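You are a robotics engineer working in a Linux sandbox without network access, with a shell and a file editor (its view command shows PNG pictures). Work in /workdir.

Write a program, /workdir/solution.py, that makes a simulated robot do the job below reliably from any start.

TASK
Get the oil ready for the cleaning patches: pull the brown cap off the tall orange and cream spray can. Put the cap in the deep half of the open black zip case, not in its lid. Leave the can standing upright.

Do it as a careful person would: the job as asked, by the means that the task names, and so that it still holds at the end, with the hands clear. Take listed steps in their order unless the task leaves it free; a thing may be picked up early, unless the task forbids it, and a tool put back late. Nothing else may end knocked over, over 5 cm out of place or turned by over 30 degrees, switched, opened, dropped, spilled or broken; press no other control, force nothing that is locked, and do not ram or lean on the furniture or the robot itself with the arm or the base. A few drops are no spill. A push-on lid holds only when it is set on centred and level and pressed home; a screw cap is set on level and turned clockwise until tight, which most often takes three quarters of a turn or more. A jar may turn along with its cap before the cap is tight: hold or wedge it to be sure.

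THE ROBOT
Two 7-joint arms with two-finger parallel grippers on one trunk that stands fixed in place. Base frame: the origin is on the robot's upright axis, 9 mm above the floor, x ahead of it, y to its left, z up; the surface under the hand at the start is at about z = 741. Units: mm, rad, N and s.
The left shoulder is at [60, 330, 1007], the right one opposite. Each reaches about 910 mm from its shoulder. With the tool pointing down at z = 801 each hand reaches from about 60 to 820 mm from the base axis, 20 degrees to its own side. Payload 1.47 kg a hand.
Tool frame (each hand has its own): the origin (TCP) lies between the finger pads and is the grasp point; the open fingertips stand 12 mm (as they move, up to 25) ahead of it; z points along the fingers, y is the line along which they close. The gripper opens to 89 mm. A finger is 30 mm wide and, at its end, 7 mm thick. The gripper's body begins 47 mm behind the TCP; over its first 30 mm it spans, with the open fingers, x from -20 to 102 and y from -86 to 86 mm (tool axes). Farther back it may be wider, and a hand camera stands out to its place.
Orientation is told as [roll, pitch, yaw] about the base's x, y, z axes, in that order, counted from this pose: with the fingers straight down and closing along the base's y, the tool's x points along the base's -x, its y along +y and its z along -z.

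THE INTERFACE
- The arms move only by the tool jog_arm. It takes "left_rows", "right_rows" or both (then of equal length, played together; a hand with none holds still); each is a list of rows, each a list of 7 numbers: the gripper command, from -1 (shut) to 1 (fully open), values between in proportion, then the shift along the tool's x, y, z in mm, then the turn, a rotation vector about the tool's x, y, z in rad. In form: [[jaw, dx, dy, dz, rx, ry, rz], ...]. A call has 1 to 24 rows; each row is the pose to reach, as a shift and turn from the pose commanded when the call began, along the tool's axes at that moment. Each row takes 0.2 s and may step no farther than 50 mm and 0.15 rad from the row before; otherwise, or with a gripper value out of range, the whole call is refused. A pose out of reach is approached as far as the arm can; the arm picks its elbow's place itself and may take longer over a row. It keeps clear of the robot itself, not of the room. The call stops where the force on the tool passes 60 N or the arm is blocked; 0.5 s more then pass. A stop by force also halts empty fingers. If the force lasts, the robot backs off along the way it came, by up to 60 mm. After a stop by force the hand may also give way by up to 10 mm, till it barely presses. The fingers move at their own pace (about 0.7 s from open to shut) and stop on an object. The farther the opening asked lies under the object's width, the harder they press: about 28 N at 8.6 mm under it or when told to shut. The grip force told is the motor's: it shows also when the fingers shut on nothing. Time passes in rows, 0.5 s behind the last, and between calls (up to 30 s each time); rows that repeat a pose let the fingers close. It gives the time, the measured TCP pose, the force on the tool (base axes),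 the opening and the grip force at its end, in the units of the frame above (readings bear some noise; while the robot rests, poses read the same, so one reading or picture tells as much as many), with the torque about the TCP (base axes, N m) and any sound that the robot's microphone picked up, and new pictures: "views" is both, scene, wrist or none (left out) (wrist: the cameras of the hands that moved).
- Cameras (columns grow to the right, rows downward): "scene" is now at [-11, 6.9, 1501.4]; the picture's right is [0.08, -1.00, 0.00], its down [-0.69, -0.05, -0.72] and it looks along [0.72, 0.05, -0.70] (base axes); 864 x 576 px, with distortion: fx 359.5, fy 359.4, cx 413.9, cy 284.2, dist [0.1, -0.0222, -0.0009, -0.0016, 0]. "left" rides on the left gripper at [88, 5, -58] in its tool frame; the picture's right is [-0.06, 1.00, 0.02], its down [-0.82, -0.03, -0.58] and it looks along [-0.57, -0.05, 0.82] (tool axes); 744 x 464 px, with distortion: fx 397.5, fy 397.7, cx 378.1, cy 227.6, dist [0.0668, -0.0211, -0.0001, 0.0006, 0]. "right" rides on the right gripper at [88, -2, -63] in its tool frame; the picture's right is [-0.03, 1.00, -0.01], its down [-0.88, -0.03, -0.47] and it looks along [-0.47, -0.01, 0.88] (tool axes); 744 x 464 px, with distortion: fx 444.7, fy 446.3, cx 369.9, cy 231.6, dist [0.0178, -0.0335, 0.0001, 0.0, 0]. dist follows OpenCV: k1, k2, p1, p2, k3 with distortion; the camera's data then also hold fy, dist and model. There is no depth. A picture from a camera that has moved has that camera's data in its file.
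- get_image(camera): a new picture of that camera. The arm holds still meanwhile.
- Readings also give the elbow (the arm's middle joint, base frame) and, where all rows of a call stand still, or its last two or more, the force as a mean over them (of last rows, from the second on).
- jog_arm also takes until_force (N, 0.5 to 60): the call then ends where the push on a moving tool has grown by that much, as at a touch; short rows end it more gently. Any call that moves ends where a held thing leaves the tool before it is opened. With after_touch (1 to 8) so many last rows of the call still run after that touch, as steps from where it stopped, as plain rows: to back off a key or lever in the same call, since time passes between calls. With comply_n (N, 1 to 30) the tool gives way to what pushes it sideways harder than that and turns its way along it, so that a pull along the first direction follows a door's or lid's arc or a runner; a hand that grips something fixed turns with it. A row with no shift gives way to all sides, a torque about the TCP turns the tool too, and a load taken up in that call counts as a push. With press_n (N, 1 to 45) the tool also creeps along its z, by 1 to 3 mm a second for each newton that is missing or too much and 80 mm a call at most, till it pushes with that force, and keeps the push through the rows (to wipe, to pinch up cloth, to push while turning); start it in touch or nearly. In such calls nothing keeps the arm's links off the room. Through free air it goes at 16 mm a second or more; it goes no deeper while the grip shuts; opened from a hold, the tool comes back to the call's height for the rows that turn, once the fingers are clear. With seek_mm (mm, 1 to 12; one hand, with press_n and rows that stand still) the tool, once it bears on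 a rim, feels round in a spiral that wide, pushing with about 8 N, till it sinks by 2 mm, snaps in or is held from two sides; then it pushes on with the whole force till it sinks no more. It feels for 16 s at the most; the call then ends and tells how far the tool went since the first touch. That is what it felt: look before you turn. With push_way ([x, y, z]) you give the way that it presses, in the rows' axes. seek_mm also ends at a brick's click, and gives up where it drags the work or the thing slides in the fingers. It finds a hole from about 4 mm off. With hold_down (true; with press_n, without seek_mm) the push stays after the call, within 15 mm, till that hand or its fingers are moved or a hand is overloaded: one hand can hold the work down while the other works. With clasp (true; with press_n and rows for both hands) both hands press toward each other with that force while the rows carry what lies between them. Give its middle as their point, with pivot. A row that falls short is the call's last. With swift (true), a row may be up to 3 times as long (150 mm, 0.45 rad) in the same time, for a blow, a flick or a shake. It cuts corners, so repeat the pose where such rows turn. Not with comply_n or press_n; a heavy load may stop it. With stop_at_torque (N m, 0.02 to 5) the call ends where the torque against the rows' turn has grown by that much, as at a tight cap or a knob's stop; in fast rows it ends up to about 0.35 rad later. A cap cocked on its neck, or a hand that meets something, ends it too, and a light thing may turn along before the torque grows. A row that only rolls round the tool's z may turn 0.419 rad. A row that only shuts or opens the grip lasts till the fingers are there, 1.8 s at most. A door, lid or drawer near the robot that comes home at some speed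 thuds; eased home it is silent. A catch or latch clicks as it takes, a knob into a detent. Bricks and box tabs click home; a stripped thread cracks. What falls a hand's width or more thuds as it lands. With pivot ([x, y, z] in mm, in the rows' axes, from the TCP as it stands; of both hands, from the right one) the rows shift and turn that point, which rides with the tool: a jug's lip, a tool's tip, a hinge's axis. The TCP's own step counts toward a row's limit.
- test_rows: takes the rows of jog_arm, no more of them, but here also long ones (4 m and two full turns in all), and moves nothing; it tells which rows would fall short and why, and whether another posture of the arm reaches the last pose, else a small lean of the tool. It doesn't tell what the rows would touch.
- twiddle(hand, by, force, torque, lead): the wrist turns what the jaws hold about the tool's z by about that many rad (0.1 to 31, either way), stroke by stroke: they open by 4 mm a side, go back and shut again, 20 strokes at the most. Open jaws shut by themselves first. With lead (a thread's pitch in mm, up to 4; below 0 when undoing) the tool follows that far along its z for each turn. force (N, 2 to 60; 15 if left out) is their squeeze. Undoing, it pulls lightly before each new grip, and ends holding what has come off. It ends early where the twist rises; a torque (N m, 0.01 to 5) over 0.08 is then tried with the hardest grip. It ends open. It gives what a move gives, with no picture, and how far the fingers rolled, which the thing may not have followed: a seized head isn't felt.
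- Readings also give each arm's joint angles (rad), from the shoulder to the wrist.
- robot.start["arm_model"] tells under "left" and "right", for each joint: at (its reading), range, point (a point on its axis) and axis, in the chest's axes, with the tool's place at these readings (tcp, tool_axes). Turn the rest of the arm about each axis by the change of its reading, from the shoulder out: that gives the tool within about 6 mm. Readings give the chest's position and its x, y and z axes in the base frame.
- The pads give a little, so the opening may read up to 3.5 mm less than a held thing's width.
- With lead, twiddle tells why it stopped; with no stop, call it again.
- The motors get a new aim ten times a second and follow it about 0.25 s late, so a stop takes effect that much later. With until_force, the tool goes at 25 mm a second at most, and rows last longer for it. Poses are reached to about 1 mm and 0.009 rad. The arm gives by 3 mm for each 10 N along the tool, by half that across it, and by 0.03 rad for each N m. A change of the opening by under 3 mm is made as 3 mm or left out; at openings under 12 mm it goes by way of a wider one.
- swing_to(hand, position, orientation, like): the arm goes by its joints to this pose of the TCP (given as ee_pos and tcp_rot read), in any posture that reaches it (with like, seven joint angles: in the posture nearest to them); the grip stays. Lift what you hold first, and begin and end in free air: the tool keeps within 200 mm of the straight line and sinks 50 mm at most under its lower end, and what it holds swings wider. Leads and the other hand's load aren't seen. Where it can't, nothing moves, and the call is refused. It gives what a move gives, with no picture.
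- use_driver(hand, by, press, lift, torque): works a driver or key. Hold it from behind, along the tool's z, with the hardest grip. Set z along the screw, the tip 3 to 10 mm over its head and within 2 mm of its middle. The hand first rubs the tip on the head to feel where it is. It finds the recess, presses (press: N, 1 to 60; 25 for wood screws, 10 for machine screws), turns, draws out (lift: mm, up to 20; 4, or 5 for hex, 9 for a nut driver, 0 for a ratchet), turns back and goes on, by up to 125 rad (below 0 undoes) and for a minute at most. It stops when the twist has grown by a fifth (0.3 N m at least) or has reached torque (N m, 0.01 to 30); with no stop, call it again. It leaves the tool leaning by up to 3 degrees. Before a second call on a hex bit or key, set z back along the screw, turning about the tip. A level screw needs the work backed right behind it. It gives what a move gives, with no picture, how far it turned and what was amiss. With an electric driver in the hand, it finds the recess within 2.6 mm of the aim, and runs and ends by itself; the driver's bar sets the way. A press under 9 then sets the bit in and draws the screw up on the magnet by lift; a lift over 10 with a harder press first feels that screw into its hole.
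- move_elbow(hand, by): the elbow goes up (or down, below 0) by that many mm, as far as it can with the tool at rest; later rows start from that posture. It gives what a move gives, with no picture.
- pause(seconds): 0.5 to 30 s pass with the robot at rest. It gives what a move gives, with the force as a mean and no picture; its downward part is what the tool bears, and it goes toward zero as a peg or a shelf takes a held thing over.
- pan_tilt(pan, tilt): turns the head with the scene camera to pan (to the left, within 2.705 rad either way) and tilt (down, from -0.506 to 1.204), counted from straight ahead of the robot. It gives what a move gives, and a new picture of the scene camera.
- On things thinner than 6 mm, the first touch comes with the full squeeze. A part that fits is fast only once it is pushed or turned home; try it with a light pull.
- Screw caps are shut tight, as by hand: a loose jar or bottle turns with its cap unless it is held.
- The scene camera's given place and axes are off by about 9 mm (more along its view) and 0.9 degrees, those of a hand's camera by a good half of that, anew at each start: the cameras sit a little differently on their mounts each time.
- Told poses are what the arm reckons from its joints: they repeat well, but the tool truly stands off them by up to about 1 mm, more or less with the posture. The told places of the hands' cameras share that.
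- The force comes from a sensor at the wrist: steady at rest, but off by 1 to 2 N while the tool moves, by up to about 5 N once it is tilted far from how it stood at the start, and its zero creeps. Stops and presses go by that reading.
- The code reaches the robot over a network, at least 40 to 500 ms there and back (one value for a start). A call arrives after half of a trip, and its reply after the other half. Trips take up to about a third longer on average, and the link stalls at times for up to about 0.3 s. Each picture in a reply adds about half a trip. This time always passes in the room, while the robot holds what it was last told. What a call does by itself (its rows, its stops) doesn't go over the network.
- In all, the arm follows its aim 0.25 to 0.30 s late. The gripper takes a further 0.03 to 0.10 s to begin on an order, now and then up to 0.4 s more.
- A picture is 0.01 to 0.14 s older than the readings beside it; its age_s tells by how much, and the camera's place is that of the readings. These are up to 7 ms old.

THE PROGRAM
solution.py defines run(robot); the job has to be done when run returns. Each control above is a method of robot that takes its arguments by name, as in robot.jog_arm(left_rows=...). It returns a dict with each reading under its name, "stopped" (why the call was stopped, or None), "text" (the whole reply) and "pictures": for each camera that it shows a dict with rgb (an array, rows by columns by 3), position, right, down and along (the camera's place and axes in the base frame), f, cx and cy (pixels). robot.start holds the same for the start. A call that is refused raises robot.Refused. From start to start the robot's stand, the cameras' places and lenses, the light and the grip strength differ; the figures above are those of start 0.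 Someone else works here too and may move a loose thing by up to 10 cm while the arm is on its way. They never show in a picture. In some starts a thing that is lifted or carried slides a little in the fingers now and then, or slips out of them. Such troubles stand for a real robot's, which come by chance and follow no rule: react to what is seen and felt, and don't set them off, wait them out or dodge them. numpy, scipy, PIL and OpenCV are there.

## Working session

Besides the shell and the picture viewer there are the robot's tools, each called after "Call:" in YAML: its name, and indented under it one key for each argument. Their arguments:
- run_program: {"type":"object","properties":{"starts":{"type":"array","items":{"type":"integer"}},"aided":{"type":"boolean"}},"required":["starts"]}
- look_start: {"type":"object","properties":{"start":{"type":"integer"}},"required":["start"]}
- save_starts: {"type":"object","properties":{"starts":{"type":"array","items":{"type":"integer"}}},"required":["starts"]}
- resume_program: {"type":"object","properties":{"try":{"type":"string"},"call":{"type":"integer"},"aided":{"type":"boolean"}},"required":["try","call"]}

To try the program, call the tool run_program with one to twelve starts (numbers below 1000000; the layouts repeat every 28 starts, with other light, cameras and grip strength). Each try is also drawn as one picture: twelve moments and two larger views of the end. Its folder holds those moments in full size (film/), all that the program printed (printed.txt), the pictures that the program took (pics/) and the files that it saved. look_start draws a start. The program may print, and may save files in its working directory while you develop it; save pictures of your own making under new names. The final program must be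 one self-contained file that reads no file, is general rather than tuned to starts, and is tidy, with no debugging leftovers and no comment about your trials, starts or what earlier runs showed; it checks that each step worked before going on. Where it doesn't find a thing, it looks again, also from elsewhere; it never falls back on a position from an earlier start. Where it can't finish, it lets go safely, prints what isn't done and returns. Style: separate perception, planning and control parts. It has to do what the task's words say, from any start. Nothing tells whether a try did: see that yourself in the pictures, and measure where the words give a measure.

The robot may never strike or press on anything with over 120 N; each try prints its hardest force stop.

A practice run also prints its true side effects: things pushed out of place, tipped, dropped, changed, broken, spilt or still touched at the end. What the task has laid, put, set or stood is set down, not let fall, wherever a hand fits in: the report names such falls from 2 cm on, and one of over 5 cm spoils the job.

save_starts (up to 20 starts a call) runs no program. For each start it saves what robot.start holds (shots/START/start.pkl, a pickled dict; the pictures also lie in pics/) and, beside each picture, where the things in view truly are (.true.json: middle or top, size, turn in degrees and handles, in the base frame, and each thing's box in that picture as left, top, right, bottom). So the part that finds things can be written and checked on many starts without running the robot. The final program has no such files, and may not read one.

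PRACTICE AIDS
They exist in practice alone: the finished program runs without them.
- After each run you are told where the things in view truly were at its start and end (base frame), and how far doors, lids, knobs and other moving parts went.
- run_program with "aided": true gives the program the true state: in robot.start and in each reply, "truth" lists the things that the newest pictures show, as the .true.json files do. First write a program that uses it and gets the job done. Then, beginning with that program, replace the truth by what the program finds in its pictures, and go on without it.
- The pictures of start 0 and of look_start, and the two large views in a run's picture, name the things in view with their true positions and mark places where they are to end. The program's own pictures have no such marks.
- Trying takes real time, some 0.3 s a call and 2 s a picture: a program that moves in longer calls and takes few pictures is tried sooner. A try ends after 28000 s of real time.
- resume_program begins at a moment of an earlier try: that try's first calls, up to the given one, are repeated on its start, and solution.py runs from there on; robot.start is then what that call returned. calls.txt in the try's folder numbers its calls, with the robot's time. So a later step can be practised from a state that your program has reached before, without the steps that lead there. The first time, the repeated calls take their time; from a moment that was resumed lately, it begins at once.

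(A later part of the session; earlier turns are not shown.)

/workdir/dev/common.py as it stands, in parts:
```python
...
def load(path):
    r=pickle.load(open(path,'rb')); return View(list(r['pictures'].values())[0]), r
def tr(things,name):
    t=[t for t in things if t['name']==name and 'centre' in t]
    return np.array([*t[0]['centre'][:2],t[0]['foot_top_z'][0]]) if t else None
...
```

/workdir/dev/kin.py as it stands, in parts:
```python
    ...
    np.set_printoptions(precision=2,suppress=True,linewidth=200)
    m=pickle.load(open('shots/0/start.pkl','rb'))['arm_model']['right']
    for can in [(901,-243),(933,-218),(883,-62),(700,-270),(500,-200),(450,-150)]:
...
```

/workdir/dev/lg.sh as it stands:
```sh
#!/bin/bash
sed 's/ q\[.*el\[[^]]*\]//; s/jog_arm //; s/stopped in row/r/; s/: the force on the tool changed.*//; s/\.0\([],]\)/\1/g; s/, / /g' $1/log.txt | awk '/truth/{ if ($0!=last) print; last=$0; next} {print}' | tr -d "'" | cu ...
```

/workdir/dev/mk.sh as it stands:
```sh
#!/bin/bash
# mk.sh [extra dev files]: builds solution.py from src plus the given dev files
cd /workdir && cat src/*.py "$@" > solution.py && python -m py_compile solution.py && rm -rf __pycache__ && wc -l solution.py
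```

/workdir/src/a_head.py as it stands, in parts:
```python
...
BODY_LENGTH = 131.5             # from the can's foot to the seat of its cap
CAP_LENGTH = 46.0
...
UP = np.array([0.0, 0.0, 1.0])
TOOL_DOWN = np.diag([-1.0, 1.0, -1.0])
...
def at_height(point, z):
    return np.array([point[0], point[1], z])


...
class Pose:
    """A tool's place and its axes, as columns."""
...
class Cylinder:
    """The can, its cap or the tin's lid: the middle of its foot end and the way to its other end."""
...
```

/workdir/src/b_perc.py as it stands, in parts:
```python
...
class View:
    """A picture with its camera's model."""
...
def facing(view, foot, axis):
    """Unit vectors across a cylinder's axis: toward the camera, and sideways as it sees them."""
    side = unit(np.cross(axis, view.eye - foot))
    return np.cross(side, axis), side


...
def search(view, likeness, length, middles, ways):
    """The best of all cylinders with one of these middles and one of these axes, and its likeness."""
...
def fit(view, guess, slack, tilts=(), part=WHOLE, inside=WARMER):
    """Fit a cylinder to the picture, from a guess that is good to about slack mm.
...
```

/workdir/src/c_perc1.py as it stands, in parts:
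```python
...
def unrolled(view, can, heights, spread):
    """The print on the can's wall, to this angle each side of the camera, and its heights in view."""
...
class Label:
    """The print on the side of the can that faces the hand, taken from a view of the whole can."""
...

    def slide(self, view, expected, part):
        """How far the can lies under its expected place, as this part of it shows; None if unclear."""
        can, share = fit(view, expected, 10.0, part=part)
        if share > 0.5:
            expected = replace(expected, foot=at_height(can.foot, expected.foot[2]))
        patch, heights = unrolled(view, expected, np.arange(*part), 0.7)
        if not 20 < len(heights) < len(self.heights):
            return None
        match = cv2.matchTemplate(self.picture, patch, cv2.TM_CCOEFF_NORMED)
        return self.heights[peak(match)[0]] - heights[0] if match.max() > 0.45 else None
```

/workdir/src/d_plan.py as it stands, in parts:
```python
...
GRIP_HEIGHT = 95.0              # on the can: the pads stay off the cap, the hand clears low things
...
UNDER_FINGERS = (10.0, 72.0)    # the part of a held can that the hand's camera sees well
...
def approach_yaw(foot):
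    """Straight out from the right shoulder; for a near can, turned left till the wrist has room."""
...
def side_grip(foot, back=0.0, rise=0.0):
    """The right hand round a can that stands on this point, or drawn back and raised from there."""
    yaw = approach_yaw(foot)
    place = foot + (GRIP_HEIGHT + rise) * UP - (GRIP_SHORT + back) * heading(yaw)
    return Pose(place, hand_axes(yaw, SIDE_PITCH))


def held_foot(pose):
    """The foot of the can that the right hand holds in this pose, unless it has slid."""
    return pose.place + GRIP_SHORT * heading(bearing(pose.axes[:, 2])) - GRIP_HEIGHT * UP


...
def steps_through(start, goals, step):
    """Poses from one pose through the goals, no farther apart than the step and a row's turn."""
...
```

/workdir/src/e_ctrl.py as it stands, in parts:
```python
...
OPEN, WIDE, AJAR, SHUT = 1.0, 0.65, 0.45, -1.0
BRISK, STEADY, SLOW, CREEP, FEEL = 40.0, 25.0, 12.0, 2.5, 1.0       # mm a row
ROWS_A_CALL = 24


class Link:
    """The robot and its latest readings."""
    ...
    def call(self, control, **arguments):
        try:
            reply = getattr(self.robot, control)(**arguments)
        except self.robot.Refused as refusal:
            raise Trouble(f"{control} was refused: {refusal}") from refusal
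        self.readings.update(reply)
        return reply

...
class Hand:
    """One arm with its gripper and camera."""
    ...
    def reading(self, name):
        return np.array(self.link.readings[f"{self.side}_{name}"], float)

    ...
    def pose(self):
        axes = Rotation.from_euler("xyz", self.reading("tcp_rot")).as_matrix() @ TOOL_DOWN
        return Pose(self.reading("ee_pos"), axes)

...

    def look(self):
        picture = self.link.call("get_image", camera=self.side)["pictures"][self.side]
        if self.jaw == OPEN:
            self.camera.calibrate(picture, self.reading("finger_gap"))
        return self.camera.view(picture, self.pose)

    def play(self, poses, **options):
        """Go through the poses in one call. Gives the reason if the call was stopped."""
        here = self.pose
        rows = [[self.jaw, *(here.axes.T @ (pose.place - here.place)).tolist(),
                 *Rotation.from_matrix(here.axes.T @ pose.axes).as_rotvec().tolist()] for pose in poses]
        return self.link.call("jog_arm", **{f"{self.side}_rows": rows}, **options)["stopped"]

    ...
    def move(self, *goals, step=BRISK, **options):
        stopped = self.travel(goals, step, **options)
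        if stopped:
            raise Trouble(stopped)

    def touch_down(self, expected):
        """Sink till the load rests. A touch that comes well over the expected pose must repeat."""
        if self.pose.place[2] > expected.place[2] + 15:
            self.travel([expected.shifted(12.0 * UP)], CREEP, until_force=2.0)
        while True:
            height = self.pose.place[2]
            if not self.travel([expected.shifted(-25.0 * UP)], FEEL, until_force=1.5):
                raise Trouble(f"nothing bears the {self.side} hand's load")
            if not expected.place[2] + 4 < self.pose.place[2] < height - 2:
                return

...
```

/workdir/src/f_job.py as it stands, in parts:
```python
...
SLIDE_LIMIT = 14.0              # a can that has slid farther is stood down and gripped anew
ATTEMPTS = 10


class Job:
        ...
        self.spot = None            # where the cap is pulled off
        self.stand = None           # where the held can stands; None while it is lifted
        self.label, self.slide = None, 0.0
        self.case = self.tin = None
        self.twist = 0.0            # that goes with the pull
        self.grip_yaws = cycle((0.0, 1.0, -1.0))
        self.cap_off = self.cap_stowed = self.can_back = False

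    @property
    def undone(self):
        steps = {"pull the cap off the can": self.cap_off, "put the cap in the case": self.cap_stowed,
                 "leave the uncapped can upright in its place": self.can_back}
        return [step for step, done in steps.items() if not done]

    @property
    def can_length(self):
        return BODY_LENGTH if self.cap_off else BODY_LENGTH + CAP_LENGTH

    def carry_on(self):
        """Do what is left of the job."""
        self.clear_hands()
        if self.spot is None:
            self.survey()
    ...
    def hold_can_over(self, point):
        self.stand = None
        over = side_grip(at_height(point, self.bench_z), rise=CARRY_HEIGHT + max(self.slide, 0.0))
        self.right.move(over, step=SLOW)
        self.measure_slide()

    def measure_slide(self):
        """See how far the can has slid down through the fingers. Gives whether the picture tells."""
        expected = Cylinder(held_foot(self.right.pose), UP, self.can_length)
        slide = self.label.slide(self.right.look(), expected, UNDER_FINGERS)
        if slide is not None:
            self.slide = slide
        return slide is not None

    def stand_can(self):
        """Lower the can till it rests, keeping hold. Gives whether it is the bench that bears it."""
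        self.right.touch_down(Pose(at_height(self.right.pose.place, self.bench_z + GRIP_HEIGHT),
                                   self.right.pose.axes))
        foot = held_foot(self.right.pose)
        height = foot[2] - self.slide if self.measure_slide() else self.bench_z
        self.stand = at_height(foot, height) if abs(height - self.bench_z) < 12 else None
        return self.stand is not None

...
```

View /workdir/pics/v.png

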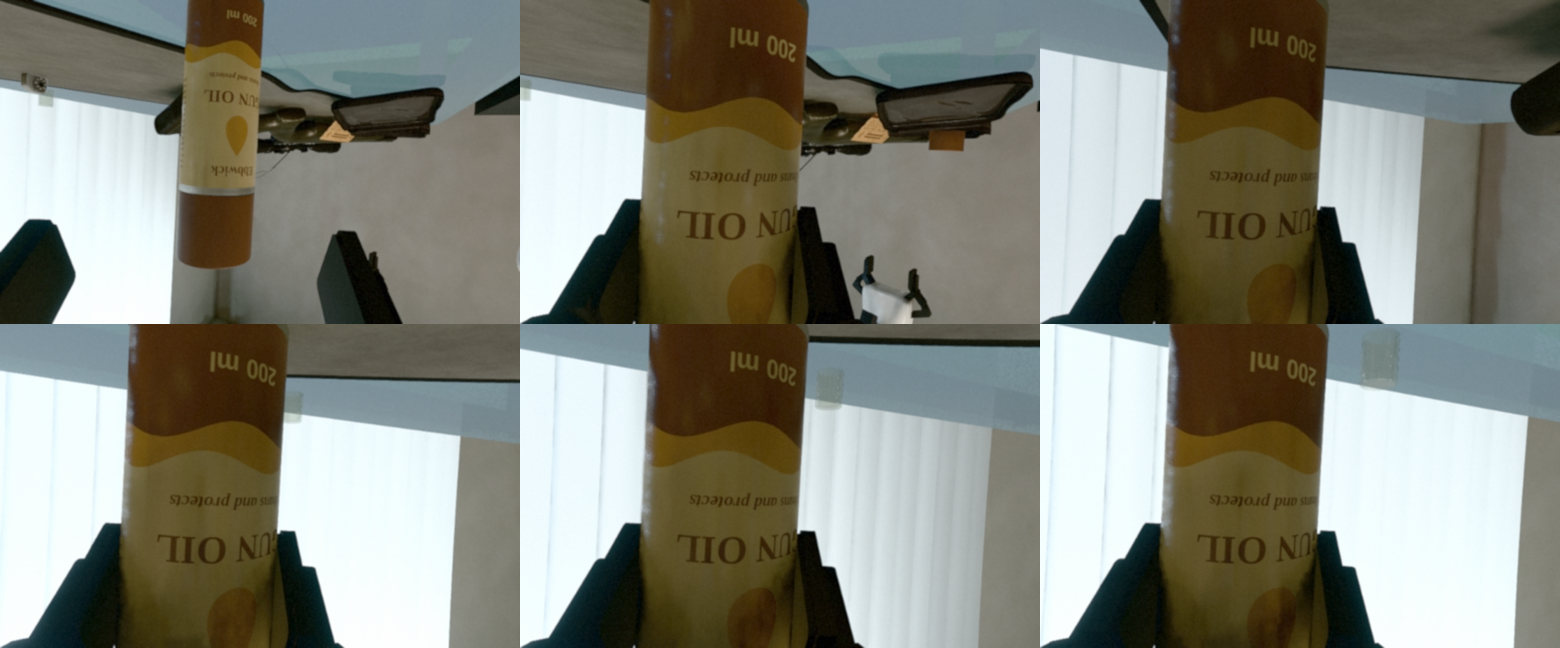

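```bash
cd /workdir && cat > dev/slides.py <<'EOF'
# collects (label view, can, held views with true slide) from logged runs
exec(open('/workdir/dev/common.py').read())
import re
def arr(s): return np.array([float(x) for x in s.split()])
def cases(d):
    s=pickle.load(open(d+'/p000.pkl','rb')); v0=View(s['pictures']['right'])
    R=Rotation.from_euler('xyz',s['right_tcp_rot']).as_matrix()@TOOL_DOWN
    e,C=R.T@(v0.eye-s['right_ee_pos']), v0.axes@R
    err=np.zeros(3); share=.6; cam=n=None; closing=False; lab=None; capoff=False
    def get(n):
        v,r=load(f'{d}/p{n:03d}.pkl'); Rt=v.axes.T@C; T=Pose(v.eye-Rt@e,Rt); v.eye=v.eye+Rt@err; return v,r,T
    for l in open(d+'/log.txt'):
        m=re.match(r'(\d+) get_image\s+(\w+)',l)
        if m: n=int(m[1]); cam=m[2]
        m=re.search(r'camera_error \(\[(.*)\], ([\d.]+)',l)
        if m and cam=='right' and float(m[2])>share: err=arr(m[1]); share=float(m[2])
        if 'HEARD pop' in l: capoff=True
        if '== close_in' in l: closing=True
        m=re.search(r'find_can Cyl\(\[(.*?)\]',l)
        if m and closing:
            closing=False; lab=(get(n)[0],Cylinder(arr(m[1]),UP,BODY_LENGTH+(0 if capoff else CAP_LENGTH)))
        m=re.search(r'> slide (\S+)',l)
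        if m:
            v,r,T=get(n); ex=Cylinder(held_foot(T),UP,BODY_LENGTH+(0 if capoff else CAP_LENGTH))
            t=tr(r.get('truth',[]),'gun oil can')
            yield n,lab,v,ex,(None if t is None else ex.foot[2]-t[2]),m[1]
EOF
cat > dev/t11.py <<'EOF'
exec(open('/workdir/dev/slides.py').read())
tiles=[]
for n,lab,v,ex,true,got in cases('/workdir/runs/010_start60'):
    if n in (91,105,107,117,121):
        L=Label(*lab); can,share=fit(v,ex,10.,part=UNDER_FINGERS)
        e2=replace(ex,foot=at_height(can.foot,ex.foot[2])) if share>.5 else ex
        patch,h=unrolled(v,e2,np.arange(*UNDER_FINGERS),.7)
        M=cv2.matchTemplate(L.picture,patch,cv2.TM_CCOEFF_NORMED)
        print(n,true,got,share,can.foot-ex.foot,M.max(),M[:30].max(),h[0],h[-1])
        if not tiles: tiles.append(L.picture)
        tiles.append(np.pad(patch,((0,len(L.picture)-len(patch)),(2,2))))
from PIL import Image
im=np.clip(128+300*np.hstack(tiles),0,255).astype('u1'); Image.fromarray(im).resize((im.shape[1]*4,im.shape[0]*4)).save('/workdir/pics/v.png')
s=pickle.load(open('/workdir/runs/010_start60/p000.pkl','rb')); print(np.round(s['arm_model']['right']['range'],2).tolist())
EOF
python dev/t11.py
```

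```text
91 -2.6166667959998904 5.00 0.9761904761904762 [ 0.6  0.3 -0. ] 0.6901768 0.6901768 15.0 71.0
105 -1.932378281999945 5.00 0.9285714285714286 [ 0.8 -0.2  0. ] 0.6725698 0.6725698 15.0 71.0
107 -1.8457113979998212 104.00 0.9047619047619048 [ 4.1  1.5 -0. ] 0.45061728 0.4118407 13.0 71.0
117 -2.0891576499999474 None 0.9285714285714286 [ 4.9  1.7 -0. ] 0.44045433 0.44045433 13.0 71.0
121 -2.265953473999957 105.00 0.9285714285714286 [5.5 1.9 0. ] 0.45958987 0.39979473 12.0 71.0
[[-3.05, 3.05], [-2.02, 2.06], [-3.05, 3.05], [-0.05, 3.16], [-3.05, 3.05], [-1.66, 3.11], [-3.05, 3.05]]
```

View /workdir/pics/v.png

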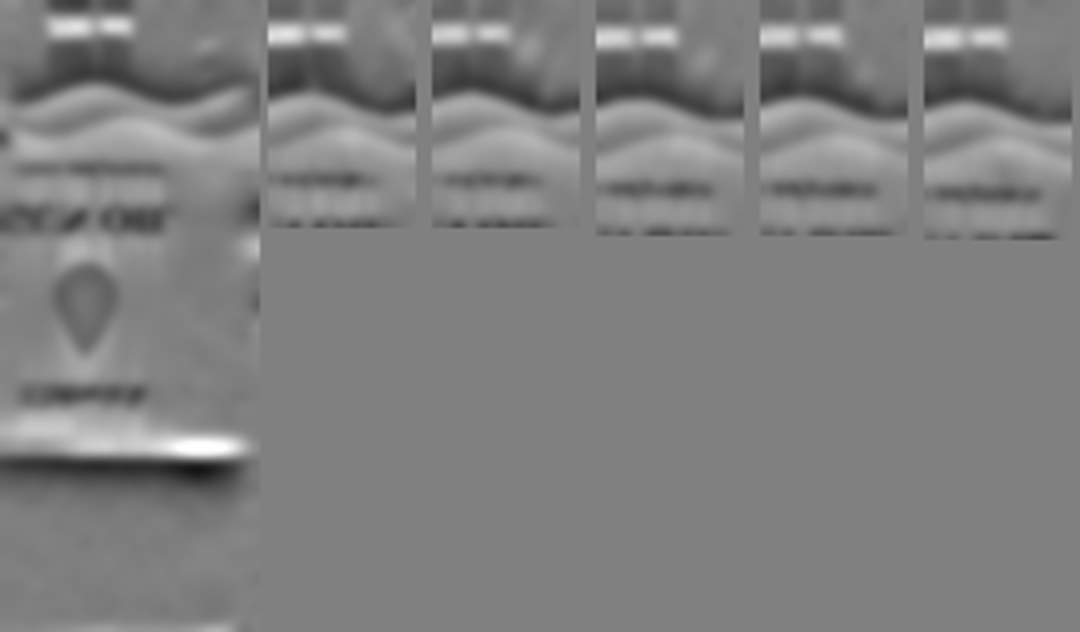

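```bash
cd /workdir && cat > dev/t12.py <<'EOF'
exec(open('/workdir/dev/slides.py').read())
def slide2(L,view,expected,part,depths=(-6,-3,0,3,6)):
    best=(0,None,None); allm={}
    for depth in depths:
        front,_=facing(view,expected.foot,expected.axis)
        patch,h=unrolled(view,replace(expected,foot=expected.foot+depth*front),np.arange(*part),.7)
        if not 20<len(h)<len(L.heights): continue
        M=cv2.matchTemplate(L.picture,patch,cv2.TM_CCOEFF_NORMED).max(axis=1)
        s=L.heights[:len(M)]-h[0]
        for a,b in zip(s,M): allm[a]=max(allm.get(a,0),b)
        if M.max()>best[0]: best=(M.max(),s[M.argmax()],depth)
    other=max([(m,s) for s,m in allm.items() if abs(s-best[1])>12],default=(0,0))
    return best,other
for d in sorted(glob.glob('/workdir/runs/009_*')+glob.glob('/workdir/runs/01*')):
    rows=[]
    for n,lab,v,ex,true,got in cases(d):
        if true is None: continue
        (m,s,dp),(om,os_)=slide2(Label(*lab),v,ex,UNDER_FINGERS)
        rows.append((true,s-true,m,dp,om,os_,np.nan if got=='None' else float(got)-true))
        if abs(true)>14 or abs(s-true)>8: print('    ',n,f'true {true:.0f} new {s} m {m:.2f} depth {dp} other {om:.2f}@{os_} old {got}')
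    r=np.array(rows)
    if len(r): print(d[-11:],len(r),f'err {np.median(r[:,1]):.1f} [{r[:,1].min():.1f},{r[:,1].max():.1f}] old {np.nanmedian(r[:,6]):.1f} m min {r[:,2].min():.2f} med {np.median(r[:,2]):.2f} depth {np.median(r[:,3])} other max {r[:,4].max():.2f}@{r[r[:,4].argmax(),5]}')
EOF
python dev/t12.py
```

```text
009_start28 2 err -0.0 [-0.3,0.2] old -0.0 m min 0.74 med 0.75 depth 6.0 other max 0.52@104.0
     81 true 3 new -6.0 m 0.45 depth 6 other 0.43@95.0 old None
     85 true 4 new 96.0 m 0.51 depth 3 other 0.43@-6.0 old 96.00
     88 true 4 new 96.0 m 0.48 depth 6 other 0.37@-5.0 old None
009_start29 36 err -4.6 [-9.2,92.3] old -4.4 m min 0.45 med 0.81 depth 3.0 other max 0.59@59.0
009_start30 32 err -0.2 [-1.6,0.9] old -0.1 m min 0.86 med 0.94 depth 0.0 other max 0.64@103.0
009_start31 32 err -2.5 [-3.0,-1.7] old -3.3 m min 0.62 med 0.66 depth 0.0 other max 0.55@106.0
009_start32 29 err 0.8 [-1.0,1.4] old 0.8 m min 0.91 med 0.92 depth -3.0 other max 0.57@103.0
009_start33 32 err 0.8 [-0.1,1.6] old 0.6 m min 0.65 med 0.67 depth -6.0 other max 0.59@104.0
     35 true 52 new 50.0 m 0.91 depth 3 other 0.56@-7.0 old 51.00
     38 true 51 new 50.0 m 0.91 depth 3 other 0.56@-7.0 old 51.00
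010_start56 34 err -0.1 [-1.8,0.7] old 0.0 m min 0.78 med 0.96 depth 0.0 other max 0.59@103.0
     82 true 56 new 62.0 m 0.52 depth 0 other 0.44@-10.0 old 51.00
     85 true 56 new 63.0 m 0.54 depth -3 other 0.43@-10.0 old 51.00
     132 true -1 new -10.0 m 0.43 depth 6 other 0.38@8.0 old None
010_start57 37 err 1.1 [-8.7,7.0] old 0.7 m min 0.43 med 0.60 depth 3.0 other max 0.56@60.0
010_start58 34 err -3.6 [-4.2,-2.9] old -4.5 m min 0.89 med 0.91 depth -3.0 other max 0.56@100.0
010_start60 33 err 4.6 [-0.4,5.6] old 5.6 m min 0.89 med 0.94 depth 3.0 other max 0.50@103.0
010_start61 32 err 0.4 [-0.7,1.3] old 0.5 m min 0.70 med 0.73 depth 6.0 other max 0.52@103.0
010_start62 32 err -5.2 [-5.9,-4.1] old -5.5 m min 0.70 med 0.76 depth 3.0 other max 0.52@58.0
     25 true 47 new 48.0 m 0.93 depth -3 other 0.54@94.0 old 48.00
     28 true 47 new 48.0 m 0.93 depth -3 other 0.54@94.0 old 48.00
010_start63 30 err 0.5 [-0.2,1.3] old 1.0 m min 0.77 med 0.85 depth 3.0 other max 0.54@94.0
```

```bash
cd /workdir && python - <<'EOF'
def sub(f,a,b):
    s=open(f).read(); assert s.count(a)==1,(f,a,s.count(a)); open(f,'w').write(s.replace(a,b))
P,F='src/c_perc1.py','src/f_job.py'
s=open(P).read(); i=s.index('    def slide(self')
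open(P,'w').write(s[:i]+'''    def slide(self, view, expected, part, most):
        """How far the can lies under its expected place, as this part of it shows; None if unclear."""
        front, _ = facing(view, expected.foot, expected.axis)
        best, best_mark = None, 0.45
        for nearer in np.arange(-9.0, 9.1, 3.0):
            can = replace(expected, foot=expected.foot + nearer * front)
            patch, heights = unrolled(view, can, np.arange(*part), 0.7)
            if 20 < len(heights) < len(self.heights):
                marks = cv2.matchTemplate(self.picture, patch, cv2.TM_CCOEFF_NORMED).max(axis=1)
                slides = self.heights[:len(marks)] - heights[0]
                marks[slides > most] = 0.0
                if marks.max() > best_mark:
                    best, best_mark = slides[marks.argmax()], marks.max()
        return best

''')
sub(F,'''        slide = self.label.slide(self.right.look(), expected, UNDER_FINGERS)
''','''        room_below = expected.foot[2] - self.bench_z + BENCH_SLACK
        slide = self.label.slide(self.right.look(), expected, UNDER_FINGERS, room_below)
''')
sub(F,'abs(height - self.bench_z) < 12 else','abs(height - self.bench_z) <= BENCH_SLACK else')
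sub(F,'ATTEMPTS = 10\n','BENCH_SLACK = 15.0              # what lies within this of the measured height is the bench or its mat\nATTEMPTS = 10\n')
EOF
dev/lg.sh runs/010_start57 | grep -v "get_image\|camera_error" | sed 's/(tin lid[^)]*)//; s/(can cap[^)]*)//' | awk '/truth/{ if ($0!=last) print; last=$0; next} {print}' | grep -B3 -A48 "FAULT" | cut -c1-150
```

```text
        truth [(oil can [501 -227 868] 0)]
        truth [(oil can [502 -227 868] 0)]
     > slide 0.00 0.1s
## FAULT right
81 R t117.0 [528.1 -249.9 890.6] [0 -1 0.74] F[-0.6 0.4 6.6] gap 40.7 27.0 
        truth [(oil can [512 -262 817] 6)]
     > slide 51.00 0.1s
== stand_can
83 R t118.4 [528.2 -250 890.7] [0 -0.99 0.74] F[-0.4 -0.1 0.7] gap 40.7 26.5 STOP r 2 (right hand)
        truth [(oil can [512 -262 817] 7)]
84 R t119.5 [527.9 -250 890.8] [0 -1 0.74] F[-0.2 0 0.3] gap 40.5 27.0 STOP r 2 (right hand)
     > slide 51.00 0.1s
== release_can
86 R t121.1 [527.7 -251 890.8] [0 -0.99 0.74] F[0.1 -0.3 -0.1] gap 64.8 0.1 
        truth [(oil can [494 -267 815] 0)]
87 R t122.4 [527.7 -250.9 890.8] [0 -0.99 0.74] F[0.2 -0.3 0.1] gap 88.8 0.1 
88 R t124.3 [483.9 -290.1 928.8] [-0 -0.99 0.74] F[0.3 -0.4 0] gap 88.8 0.0 
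== close_in
89 R t125.5 [443 -327.1 889.8] [-0 -1 0.74] F[0.1 -0.7 0.1] gap 88.8 0.0 
     > find_can Cyl([ 493.8 -267.6  736.2],[  0   0 100]) 0.2s
!! TROUBLE the can has moved
!! TROUBLE the can has moved
== clear_hands
91 R t129.3 [350.5 -400.5 1080.2] [-0 -0.47 0] F[0.1 -0.1 0] gap 88.8 0.0 
        truth [(oil can [494 -267 815] 0) ]
== take_can
92 pan_tilt  
     > find_can Cyl([ 490.6 -269.7  744.8],[  0   0 100]) 0.3s
93 R t133.1 [326.7 -426.9 929.6] [0 -1 0.77] F[0.4 -0.4 0.3] gap 88.8 0.0 
        truth [(oil can [494 -267 815] 0)]
     > find_can Cyl([ 498.9 -262.4  738.6],[  0   0 100]) 0.2s
== close_in
95 R t135.0 [410.1 -348.1 882.8] [0 -0.99 0.76] F[0.5 -0.4 0.2] gap 88.8 0.0 
     > find_can Cyl([ 500.4 -261.5  737.7],[  0   0 100]) 0.2s
97 R t139.0 [458.6 -301.8 852.8] [0 -0.99 0.76] F[0.2 -0.6 0.1] gap 88.8 0.0 
     > fit (Cyl([ 493.2 -268.1  737.7],[  0   0 100]) 0.69) 0.1s
99 R t141.4 [478.3 -282.1 832.3] [0 -0.99 0.75] F[0.2 -0.2 0.1] gap 88.8 0.2 
     > fit (Cyl([ 493.3 -267.6  737.7],[  0   0 100]) 0.79) 0.1s
101 R t142.9 [487.6 -272.9 833.6] [-0.01 -1 0.76] F[0.1 -0.6 0.1] gap 88.8 0.1 
102 R t145.2 [487.5 -272.8 833.7] [-0.01 -1 0.76] F[0.4 -0.3 0.4] gap 52.8 26.0 
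== move_can
103 R t146.7 [487.5 -273.8 880.2] [0 -0.99 0.75] F[0 -0.7 -2] gap 52.8 26.2 
        truth [(oil can [493 -268 862] 1)]
     > slide -2.00 0.1s
105 R t148.2 [522.4 -282.3 881] [0 -0.99 0.68] F[0.1 -0.6 -1.9] gap 52.8 26.1 
        truth [(oil can [529 -277 862] 1)]
        truth [(oil can [528 -277 862] 1)]
     > slide -2.00 0.1s
107 R t149.8 [555.5 -293.6 881.1] [-0 -1 0.6] F[-0.1 -0.3 -1.9] gap 52.8 26.6 
        truth [(oil can [562 -289 863] 0)]
     > slide -2.00 0.1s
109 R t151.6 [591.2 -303 880.7] [0 -1 0.55] F[0.2 -0.5 -1.6] gap 52.8 26.1 
```

```bash
cd /workdir && cat > dev/t13.py <<'EOF'
import glob,re,sys,numpy as np
np.set_printoptions(precision=1,suppress=True,linewidth=220)
lo=np.array([-3.05,-2.02,-3.05,-.05,-3.05,-1.66,-3.05]); hi=np.array([3.05,2.06,3.05,3.16,3.05,3.11,3.05])
for d in sorted(sum([glob.glob('/workdir/runs/'+p) for p in sys.argv[1:]],[])):
    Q={'L':[],'R':[]}; spot=None; last=None; first=None
    for l in open(d+'/log.txt'):
        m=re.search(r'jog_arm (\w) t\S+ \[(.*?)\].* q\[(.*?)\] el\[(.*?)\]',l)
        if m:
            q=np.array(m[3].split(),float); Q[m[1]].append(q)
            if m[1]=='R': last=(m[2],q,m[4])
        if '== move_can' in l and first is None: first=last
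        if '== pull_cap' in l and spot is None: spot=last
    out=''
    for h in 'RL':
        q=np.array(Q[h]); mg=np.minimum(q-lo,hi-q).min(axis=0); mg[3]=9; out+=f' {h} j{mg.argmin()+1} {mg.min():.2f}'
    if spot: print(d[-11:],out,'spot',np.array(spot[0].split(','),float)[:2].astype(int),spot[1],spot[2].split()[-1],'| home',first[1][[2,4,6]],first[2].split()[-1])
EOF
python dev/t13.py '007*' '008*' '009*' '010*'
```

```text
Traceback (most recent call last):
  File "/workdir/dev/t13.py", line 16, in <module>
    if spot: print(d[-11:],out,'spot',np.array(spot[0].split(','),float)[:2].astype(int),spot[1],spot[2].split()[-1],'| home',first[1][[2,4,6]],first[2].split()[-1])
                                                                                                                              ~~~~~^^^
TypeError: 'NoneType' object is not subscriptable
```

```bash
cd /workdir && sed -i "s/if '== move_can' in l and/if ('== move_can' in l or '== stand_can' in l) and/" dev/t13.py && python dev/t13.py '007*' '008*' '009*' '010*'; cat dev/kin.py | head -50
```

```text
007_start13  R j1 0.15 L j7 0.95 spot [ 440 -150] [ 1.8 -1.  -1.9  2.5 -2.5 -0.1 -2.2] 1148 | home [-2.  -1.7 -2.5] 987
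007_start14  R j1 0.35 L j7 0.65 spot [ 419 -156] [ 1.8 -1.  -2.   2.5 -2.4 -0.1 -2.4] 1138 | home [-2.  -1.9 -2.3] 1002
007_start15  R j1 0.35 L j7 0.75 spot [ 424 -150] [ 1.8 -1.  -2.   2.5 -2.5 -0.1 -2.3] 1136 | home [-2.1 -2.  -2.1] 1026
008_start28  R j1 0.35 L j7 0.65 spot [ 424 -152] [ 1.8 -1.  -2.   2.5 -2.5 -0.1 -2.3] 1135 | home [-2.1 -2.  -2.2] 1016
008_start29  R j7 0.35 L j7 0.55 spot [ 392 -151] [ 1.8 -0.9 -2.   2.6 -2.3 -0.2 -2.5] 1160 | home [-2.  -2.  -2.3] 1008
008_start30  R j1 0.25 L j7 0.85 spot [ 440 -152] [ 1.8 -1.  -1.9  2.5 -2.4 -0.1 -2.2] 1142 | home [-2.1 -1.9 -2.3] 1013
008_start32  R j1 0.05 L j2 0.82 spot [ 440 -151] [ 1.8 -1.1 -2.   2.4 -2.6 -0.1 -2.1] 1129 | home [-2.1 -1.9 -2.3] 1000
008_start33  R j7 0.35 L j2 1.02 spot [ 383 -155] [ 1.8 -0.9 -2.1  2.6 -2.2 -0.3 -2.6] 1171 | home [-1.9 -2.2 -2.1] 1014
008_start34  R j1 0.15 L j7 0.85 spot [ 440 -151] [ 1.8 -1.1 -2.   2.5 -2.3 -0.1 -2.4] 1130 | home [-1.9 -1.8 -2.6] 975
008_start35  R j7 0.05 L j7 0.75 spot [ 432 -155] [ 0.3  0.5 -0.4  2.6 -1.3 -1.2 -3. ] 1241 | home [ 0.3 -1.1 -2.3] 1048
008_start36  R j1 0.25 L j2 1.02 spot [ 400 -167] [ 1.7 -1.  -2.   2.6 -2.3 -0.2 -2.5] 1151 | home [-1.9 -1.9 -2.5] 984
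008_start37  R j1 0.25 L j7 0.75 spot [ 428 -160] [ 1.8 -1.  -2.   2.5 -2.2 -0.2 -2.5] 1149 | home [-1.7 -2.1 -2.4] 979
008_start38  R j1 0.15 L j7 0.75 spot [ 439 -152] [ 1.8 -1.  -1.9  2.4 -2.6 -0.1 -2. ] 1148 | home [-2.3 -1.8 -2.1] 1038
008_start39  R j1 0.15 L j3 0.65 spot [ 431 -156] [ 1.7 -1.  -2.   2.6 -2.1 -0.1 -2.7] 1145 | home [-1.8 -2.1 -2.3] 998
009_start29  R j7 0.35 L j7 0.55 spot [ 389 -159] [ 1.8 -1.  -2.   2.5 -2.6 -0.2 -2.1] 1152 | home [-2.  -2.  -2.2] 1014
009_start30  R j1 0.25 L j7 0.85 spot [ 436 -159] [ 1.8 -1.  -1.9  2.4 -2.7 -0.1 -2. ] 1150 | home [-2.1 -1.9 -2.2] 1022
009_start31  R j1 0.15 L j7 0.85 spot [ 437 -159] [ 1.8 -1.1 -1.9  2.4 -2.8 -0.1 -1.9] 1137 | home [-2.  -1.8 -2.5] 983
009_start32  R j1 0.05 L j2 0.82 spot [ 436 -158] [ 1.8 -1.1 -1.9  2.4 -2.8 -0.1 -1.9] 1137 | home [-2.1 -1.9 -2.2] 1010
009_start33  R j7 0.45 L j2 1.02 spot [ 385 -175] [ 1.7 -0.9 -2.   2.5 -2.5 -0.3 -2.4] 1165 | home [-1.9 -2.2 -2.1] 1018
010_start56  R j7 0.35 L j7 0.85 spot [ 416 -159] [ 1.7 -1.  -2.   2.6 -2.1 -0.1 -2.7] 1138 | home [-1.8 -2.2 -2.2] 992
010_start57  R j5 0.15 L j7 0.75 spot [ 412 -167] [ 1.7 -1.  -2.   2.5 -2.7 -0.2 -2.1] 1143 | home [-2.  -2.  -2.2] 1014
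010_start58  R j7 -0.05 L j7 0.95 spot [ 436 -159] [ 1.7 -1.  -2.   2.6 -2.1 -0.1 -2.7] 1136 | home [-1.7 -2.2 -2.3] 989
010_start60  R j1 0.05 L j2 0.92 spot [ 436 -159] [ 1.8 -1.  -1.9  2.4 -2.7 -0.1 -1.9] 1149 | home [-2.1 -1.9 -2.3] 1003
010_start61  R j7 0.35 L j7 0.65 spot [ 389 -171] [ 1.8 -0.9 -2.1  2.6 -2.2 -0.3 -2.7] 1177 | home [-1.8 -2.2 -2.2] 1001
010_start62  R j1 0.25 L j3 0.85 spot [ 436 -158] [ 1.7 -1.1 -2.   2.5 -2.1 -0.1 -2.7] 1130 | home [-1.7 -2.1 -2.5] 976
010_start63  R j1 0.25 L j7 0.95 spot [ 432 -158] [ 1.7 -1.1 -2.   2.6 -2.1 -0.1 -2.7] 1123 | home [-1.8 -2.2 -2.3] 990
import numpy as np, pickle
from scipy.spatial.transform import Rotation as Rot
from scipy.optimize import least_squares
def fk(m,q,chest=np.array([0,0,1007.])):
    R=np.eye(3); t=np.zeros(3); pts=[]
    for p,a,d in zip(np.array(m['point']),np.array(m['axis']),np.array(q)-m['at']):
        pts.append(R@p+t+chest)
        Ri=Rot.from_rotvec(a/np.linalg.norm(a)*d).as_matrix()
        t=R@(p-Ri@p)+t; R=R@Ri
    return R@np.array(m['tcp'])+t+chest, R@np.array(m['tool_axes']).T, np.array(pts)
def ik(m,p,R,q0,w=0.5):
    lo,hi=np.array(m['range']).T
    def f(q):
        pp,RR,_=fk(m,q)
        return np.r_[pp-p,300*Rot.from_matrix(R.T@RR).as_rotvec(),w*(q-q0)]
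    s=least_squares(f,np.clip(q0,lo+.01,hi-.01),bounds=(lo,hi))
    return s.x,np.linalg.norm(s.fun[:6])
R0=np.diag([-1.,1,-1])
def rpy(r,p,y): return Rot.from_euler('xyz',[r,p,y]).as_matrix()@R0
if __name__=='__main__':
    np.set_printoptions(precision=2,suppress=True,linewidth=200)
    m=pickle.load(open('shots/0/start.pkl','rb'))['arm_model']['right']
    for can in [(901,-243),(933,-218),(883,-62),(700,-270),(500,-200),(450,-150)]:
        for pitch in [20,25,30,35,40,45]:
            yaw=np.arctan2(can[1]+330,can[0]-60)
            R=rpy(0,-np.radians(90-pitch),yaw)
            q,e=ik(m,np.array([*can,850.]),R,np.array([yaw,1.2,0,2.5,0,0.2,-3.0]))
            print(can,pitch,q,round(e,1),fk(m,q)[2][[3,4]].round().tolist())
```

```bash
cd /workdir
cat > dev/e5.py <<'EOF'

def run(robot):
    np.set_printoptions(precision=2, suppress=True, linewidth=200)
    link = Link(robot); link.call("get_image", camera="right"); h = Hand(link, "right"); h.jaw = SHUT
    def show(t): print(t, h.pose.place, h.reading("joint angles"), h.reading("elbow"), link.readings.get("stopped"))
    show("start")
    goal = side_grip(np.array([440., -152., h.pose.place[2] - GRIP_HEIGHT]))
    r = link.call("move_elbow", hand="right", by=80); show("up"); print(r["text"][:200])
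    h.play(steps_through(h.pose, [goal], SLOW)); show("goal")
    r = link.call("move_elbow", hand="right", by=-160); show("down"); print(r["text"][:200])
    h.play(steps_through(h.pose, [goal], SLOW)); show("goal")
EOF
dev/mk.sh dev/e5.py; sed -n 47,50p runs/010_start58/calls.txt | cut -c1-120
```

```text
1087 solution.py
47 70.1 s get_image
48 71.3 s jog_arm
49 72.3 s jog_arm
50 72.6 s get_image
```

Call:
resume_program:
  try: "010_start58"
  call: 48
  aided: true

```text
start 58: the program ran to its end; ended at 76 s after 5 calls; force stops 0; side effects: oil can was pushed out of place; oil can is still touched; picture: runs/011_start58/film.png
truly, at the start (base frame, mm): gun oil can middle [915.0, -233.0, 833.0], turned -105.0 degrees; cleaning kit case top [419.0, 266.0, 763.0], turned -95.0 degrees; kit case lid middle [407.0, 109.0, 779.0], turned to 189.6 degrees (shut 0.0, open 200.0); patch tin lid middle [396.0, 251.0, 785.0], turned -97.0 degrees; lid middle [456.0, 230.0, 776.0], turned 173.0 degrees; patch tin middle [396.0, 251.0, 775.0], turned -97.0 degrees; cleaning kit case middle [419.0, 262.0, 782.0], turned -95.0 degrees; small oil bottle middle [460.0, 267.0, 776.0], turned 173.0 degrees; cleaning patch middle [503.0, -437.0, 755.0], its own corners [[494.0, -402.0, 757.0], [494.0, -473.0, 755.0], [512.0, -473.0, 755.0], [512.0, -402.0, 755.0]], 100% lying open; muzzle guide middle [409.0, 310.0, 775.0], turned -87.0 degrees; cleaning patch middle [534.0, -445.0, 755.0], its own corners [[532.0, -408.0, 755.0], [518.0, -478.0, 755.0], [536.0, -482.0, 755.0], [550.0, -412.0, 756.0]], 100% lying open; kit case zip middle [380.0, 353.0, 797.0], slid to -0.0 (shut 0.0, open 92.0); rifle trigger middle [598.0, 232.0, 792.0],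 turned to -0.0 degrees (shut 0.0, open 10.0); cleaning patch middle [565.0, -453.0, 755.0], its own corners [[553.0, -418.0, 755.0], [559.0, -489.0, 755.0], [577.0, -487.0, 757.0], [571.0, -416.0, 755.0]], 100% lying open; air rifle middle [584.0, 312.0, 796.0], turned -66.0 degrees; safety catch middle [666.0, 216.0, 823.0], slid to -4.0 (shut -4.0, open 4.0)
truly, at the end (base frame, mm): gun oil can middle [468.0, -163.0, 882.0], turned -54.0 degrees; cleaning kit case top [419.0, 266.0, 763.0], turned -95.0 degrees; gun oil can cap middle [468.0, -163.0, 962.0], turned -54.0 degrees; cleaning patch middle [503.0, -437.0, 755.0], its own corners [[494.0, -402.0, 757.0], [494.0, -473.0, 755.0], [512.0, -473.0, 755.0], [512.0, -402.0, 755.0]], 100% lying open; kit case lid middle [407.0, 109.0, 779.0], turned to 189.6 degrees (shut 0.0, open 200.0); kit case zip middle [380.0, 353.0, 797.0], slid to -0.0 (shut 0.0, open 92.0); pull-through cable middle [586.0, 439.0, 833.0]; scope objective lens middle [605.0, 492.0, 826.0], turned to 48.0 degrees (shut 0.0, open 96.0); instruction card middle [529.0, 355.0, 789.0], its own corners [[481.0, 412.0, 759.0], [522.0, 281.0, 759.0], [578.0, 298.0, 819.0], [537.0, 430.0, 819.0]], 79% lying open; muzzle guide middle [409.0, 310.0, 775.0], turned -87.0 degrees; patch tin lid middle [396.0, 251.0, 785.0], turned -97.0 degrees; small oil bottle middle [460.0, 267.0, 776.0], turned 173.0 degrees; cleaning kit case middle [419.0, 262.0, 782.0], turned -95.0 degrees; patch tin middle [396.0, 251.0, 775.0], turned -97.0 degrees; long cotton swab middle [736.0, -450.0, 815.0], turned -63.0 degrees; long cotton swab middle [725.0, -464.0, 815.0], turned 116.0 degrees
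truly, parts that move: kit case lid turns from 0 (shut) to 200 (open) degrees: 189.6 at the start, 189.6 to 189.6 on the way, 189.6 at the end; kit case zip slides from 0 (shut) to 92 (open) mm: -0 at the start, -0 to -0 on the way, -0 at the end; rifle trigger turns from 0 (shut) to 10 (open) degrees: -0 at the start, -0 to -0 on the way, -0 at the end; safety catch slides from -4 (shut) to 4 (open) mm: -4 at the start, -4 to -4 on the way, -4 at the end; scope objective lens turns from 0 (shut) to 96 (open) degrees: 48 at the start, 48 to 48 on the way, 48 at the end; elevation dial turns from -90 (shut) to 90 (open) degrees: -0 at the start, -0 to -0 on the way, -0 at the end; scope zoom ring turns from 0 (shut) to 90 (open) degrees: 0 at the start, 0 to 0 on the way, 0 at the end
start [ 467.7 -173.3  902.8] [ 1.54 -1.13 -1.75  2.65 -1.59  0.11 -3.04] [ 103.9 -599.9 1125.2] None
up [ 467.7 -173.3  902.8] [ 1.55 -1.07 -1.76  2.65 -1.58  0.05 -3.04] [ 107.  -593.1 1139.1] None
time_s: 72.9
left_ee_pos: [390.7, 479.7, 1090.3]
left_tcp_rot: [0.0, 0.0, 1.943]
left_force: [0.4, 0.1, -0.5]
left_wrist_torque: [-0.01, 0.06, 0.01]
left_finger_gap: 88.8
left_finger_force: 0.0
left_j
goal [ 465.8 -172.   903.6] [ 1.55 -1.04 -1.76  2.66 -1.53  0.03 -3.08] [ 108.1 -588.8 1146.1] None
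down [ 466.  -172.1  903.8] [ 1.53 -1.17 -1.74  2.66 -1.58  0.15 -3.08] [ 100.8 -605.1 1114.1] None
time_s: 75.1
left_ee_pos: [390.7, 479.8, 1090.3]
left_tcp_rot: [0.0, 0.0, 1.943]
left_force: [0.3, 0.3, -0.4]
left_wrist_torque: [-0.05, 0.05, 0.01]
left_finger_gap: 88.8
left_finger_force: 0.0
left_j
goal [ 462.7 -170.9  903. ] [ 1.54 -1.1  -1.75  2.66 -1.58  0.08 -3.05] [ 104.  -596.9 1131.8] None
```

```bash
cd /workdir && cat > dev/t14.py <<'EOF'
exec(open('/workdir/dev/common.py').read())
sys.path.insert(0,'/workdir/dev'); from kin import fk,ik
import re
m=pickle.load(open('/workdir/runs/010_start58/p000.pkl','rb'))['arm_model']['right']
# self-motion curves: for fixed q7 solve the other six
from scipy.optimize import least_squares
def solve(pose,q0,j,val):
    idx=[k for k in range(7) if k!=j]
    def full(x):
        q=np.zeros(7); q[idx]=x; q[j]=val; return q
    def f(x):
        p,R,_=fk(m,full(x)); return np.r_[p-pose.place,300*Rotation.from_matrix(pose.axes.T@R).as_rotvec()]
    s=least_squares(f,q0[idx]); return full(s.x),np.linalg.norm(s.fun)
def J(q):
    p,R,_=fk(m,q); out=[]
    for k in range(7):
        d=np.zeros(7); d[k]=1e-5; p2,R2,_=fk(m,q+d); out.append(np.r_[(p2-p)/300,Rotation.from_matrix(R2@R.T).as_rotvec()]/1e-5)
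    return np.array(out).T
def err(q,pose):
    p,R,_=fk(m,q); return np.r_[(pose.place-p)/300,Rotation.from_matrix(pose.axes@R.T).as_rotvec()]
def proj(q,pose):
    for _ in range(30):
        e=err(q,pose)
        if np.linalg.norm(e)<1e-5: break
        d=np.linalg.pinv(J(q))@e; q=q+d*min(1,.2/np.abs(d).max())
    return q
def curve(pose,q0,n=45):
    q0=proj(q0,pose); out=[]
    for sgn in (1,-1):
        q=q0.copy(); prev=None; part=[]
        for _ in range(n):
            v=np.linalg.svd(J(q))[2][-1]
            v=v*sgn if prev is None else v*np.sign(v@prev); prev=v
            q=proj(q+.08*v,pose); part.append(q)
        out=out[::-1]+part
    return np.array(out)
import matplotlib; matplotlib.use('Agg'); import matplotlib.pyplot as plt
fig,ax=plt.subplots(2,4,figsize=(15,7))
for a,b,(x,y) in zip(ax[0],ax[1],[(640,-240),(560,-205),(490,-175),(440,-152)]):
    foot=np.array([x,y,795.])
    for room in (220,250,280,310):
        WRIST_ROOM=room; pose=side_grip(foot)
        C=curve(pose,np.array([1.7,-1.2,-1.8,2.4,-2.1,.2,-2.5]))
        el=[fk(m,q)[2][3][2] for q in C]
        a.plot(el,C[:,6],'.-',label=f'{room} yaw {approach_yaw(foot):.2f}'); b.plot(el,C[:,3],'.-')
    a.axhline(-3.05,c='k'); a.legend(); a.set_title(f'{x},{y}: q7 vs elbow z')
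plt.tight_layout(); plt.savefig('/workdir/pics/v.png',dpi=90)
EOF
python dev/t14.py
```

```text
Traceback (most recent call last):
  File "/workdir/dev/t14.py", line 37, in <module>
    import matplotlib; matplotlib.use('Agg'); import matplotlib.pyplot as plt
    ^^^^^^^^^^^^^^^^^
ModuleNotFoundError: No module named 'matplotlib'
```

```bash
cd /workdir && python - <<'EOF'
s=open('dev/t14.py').read(); s=s[:s.index('import matplotlib')]
s+='''
if __name__=='__main__':
  W=np.full((760,1520,3),255,'u1')
  for c,(x,y) in enumerate([(640,-240),(560,-205),(490,-175),(440,-152)]):
    foot=np.array([x,y,795.]); x0=c*380
    X=lambda el:int(x0+20+(el-980)); Y7=lambda q:int(20+(-0.5-q)*90); Y4=lambda q:int(400+(3.0-q)*300)
    cv2.line(W,(x0+10,Y7(-3.05)),(x0+370,Y7(-3.05)),(0,0,0)); cv2.line(W,(x0+10,Y4(2.65)),(x0+370,Y4(2.65)),(0,0,0))
    for el in (1000,1100,1200,1300): cv2.line(W,(X(el),0),(X(el),760),(220,220,220))
    for k,room in enumerate((190,220,250,280,310)):
        WRIST_ROOM=room; pose=side_grip(foot); col=[(255,150,0),(255,0,0),(0,160,0),(0,0,255),(200,0,200)][k]
        C=curve(pose,np.array([1.7,-1.2,-1.8,2.4,-2.1,.2,-2.5]))
        for q in C:
            el=fk(m,q)[2][3][2]
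            if 970<el<1330 and q[6]>-4.6: cv2.circle(W,(X(el),Y7(q[6])),2,col,-1); cv2.circle(W,(X(el),Y4(q[3])),2,col,-1)
        cv2.putText(W,f'{x} room {room} yaw {approach_yaw(foot):.2f}',(x0+10,15+15*k),0,.45,col)
  cv2.imwrite('/workdir/pics/v.png',W[...,::-1])
'''
open('dev/t14.py','w').write(s)
EOF
time python dev/t14.py
```

```text
real	0m5.375s
user	0m5.432s
sys	0m0.056s
```

View /workdir/pics/v.png

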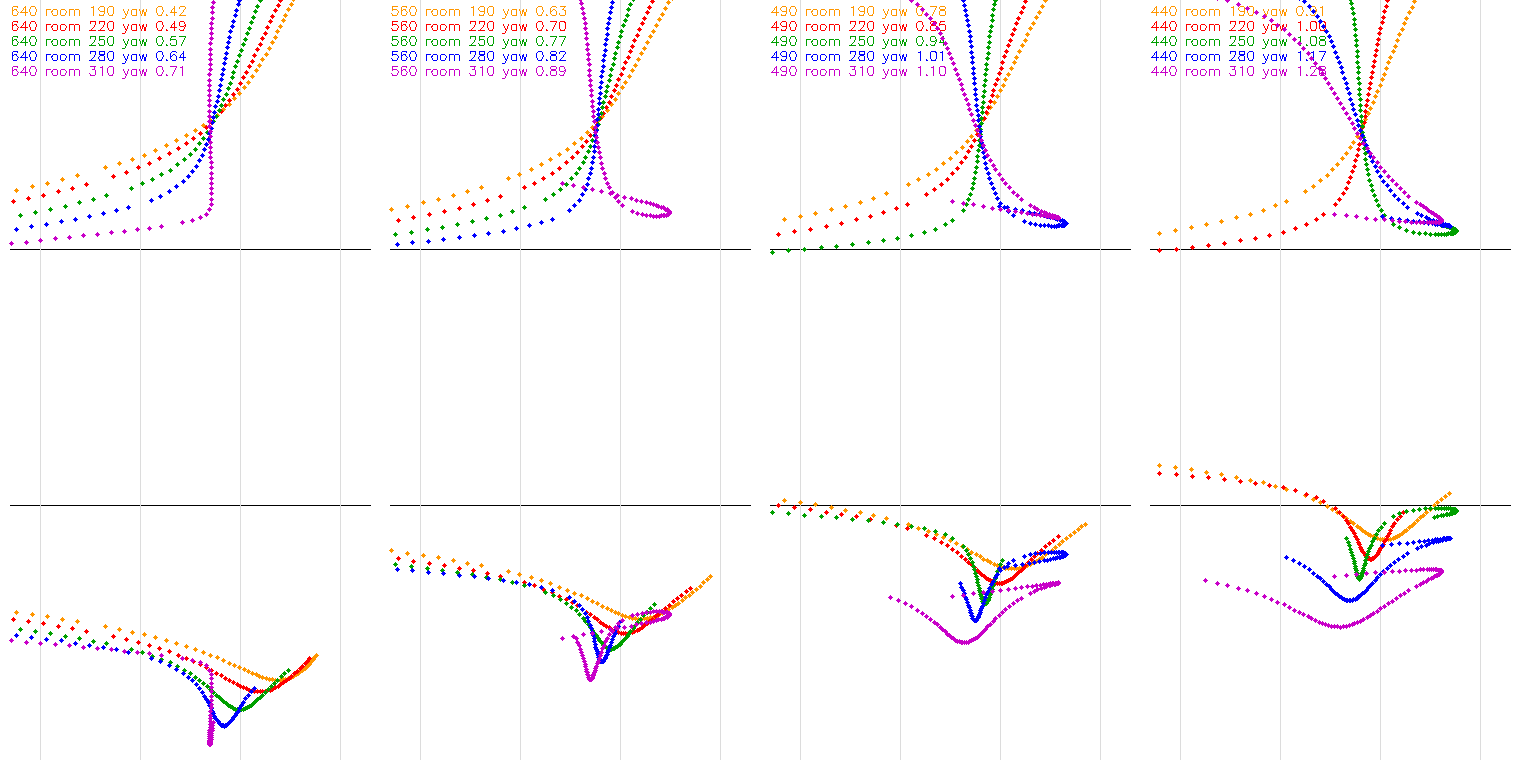

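```bash
cd /workdir && python - <<'EOF'
def sub(f,a,b):
    s=open(f).read(); assert s.count(a)==1,(f,a,s.count(a)); open(f,'w').write(s.replace(a,b))
E,F='src/e_ctrl.py','src/f_job.py'
sub(E,'ROWS_A_CALL = 24\n','ROWS_A_CALL = 24\nROLL_ROOM = 0.6                 # the wrist\'s last joint is kept this far from its stops\n')
sub(E,'''    def look(self):''','''    @property
    def roll_room(self):
        """How far the wrist's last joint is from its nearer stop."""
        stops = self.link.robot.start["arm_model"][self.side]["range"][-1]
        return np.abs(np.subtract(stops, self.reading("joint angles")[-1])).min()

    def look(self):''')
sub(E,'''    def touch_down(self''','''    def ease_wrist(self):
        """Raise or lower the elbow for as long as that frees a wrist that is near its stop."""
        for by in (20.0, -20.0):
            before = -np.inf
            while before + 0.01 < self.roll_room < ROLL_ROOM:
                before = self.roll_room
                self.link.call("move_elbow", hand=self.side, by=by)

    def touch_down(self''')
sub(F,'''        self.right.move(over, step=SLOW)
''','''        self.right.move(over, step=SLOW)
        self.right.ease_wrist()
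''')
EOF
sed -i "s/r'jog_arm (\\\\w)/r'(?:jog_arm|move_elbow) (\\\\w)/" dev/t13.py; grep -n "re.search" dev/t13.py; dev/mk.sh dev/wrap.py
```

```text
7:        m=re.search(r'(?:jog_arm|move_elbow) (\w) t\S+ \[(.*?)\].* q\[(.*?)\] el\[(.*?)\]',l)
1147 solution.py
```

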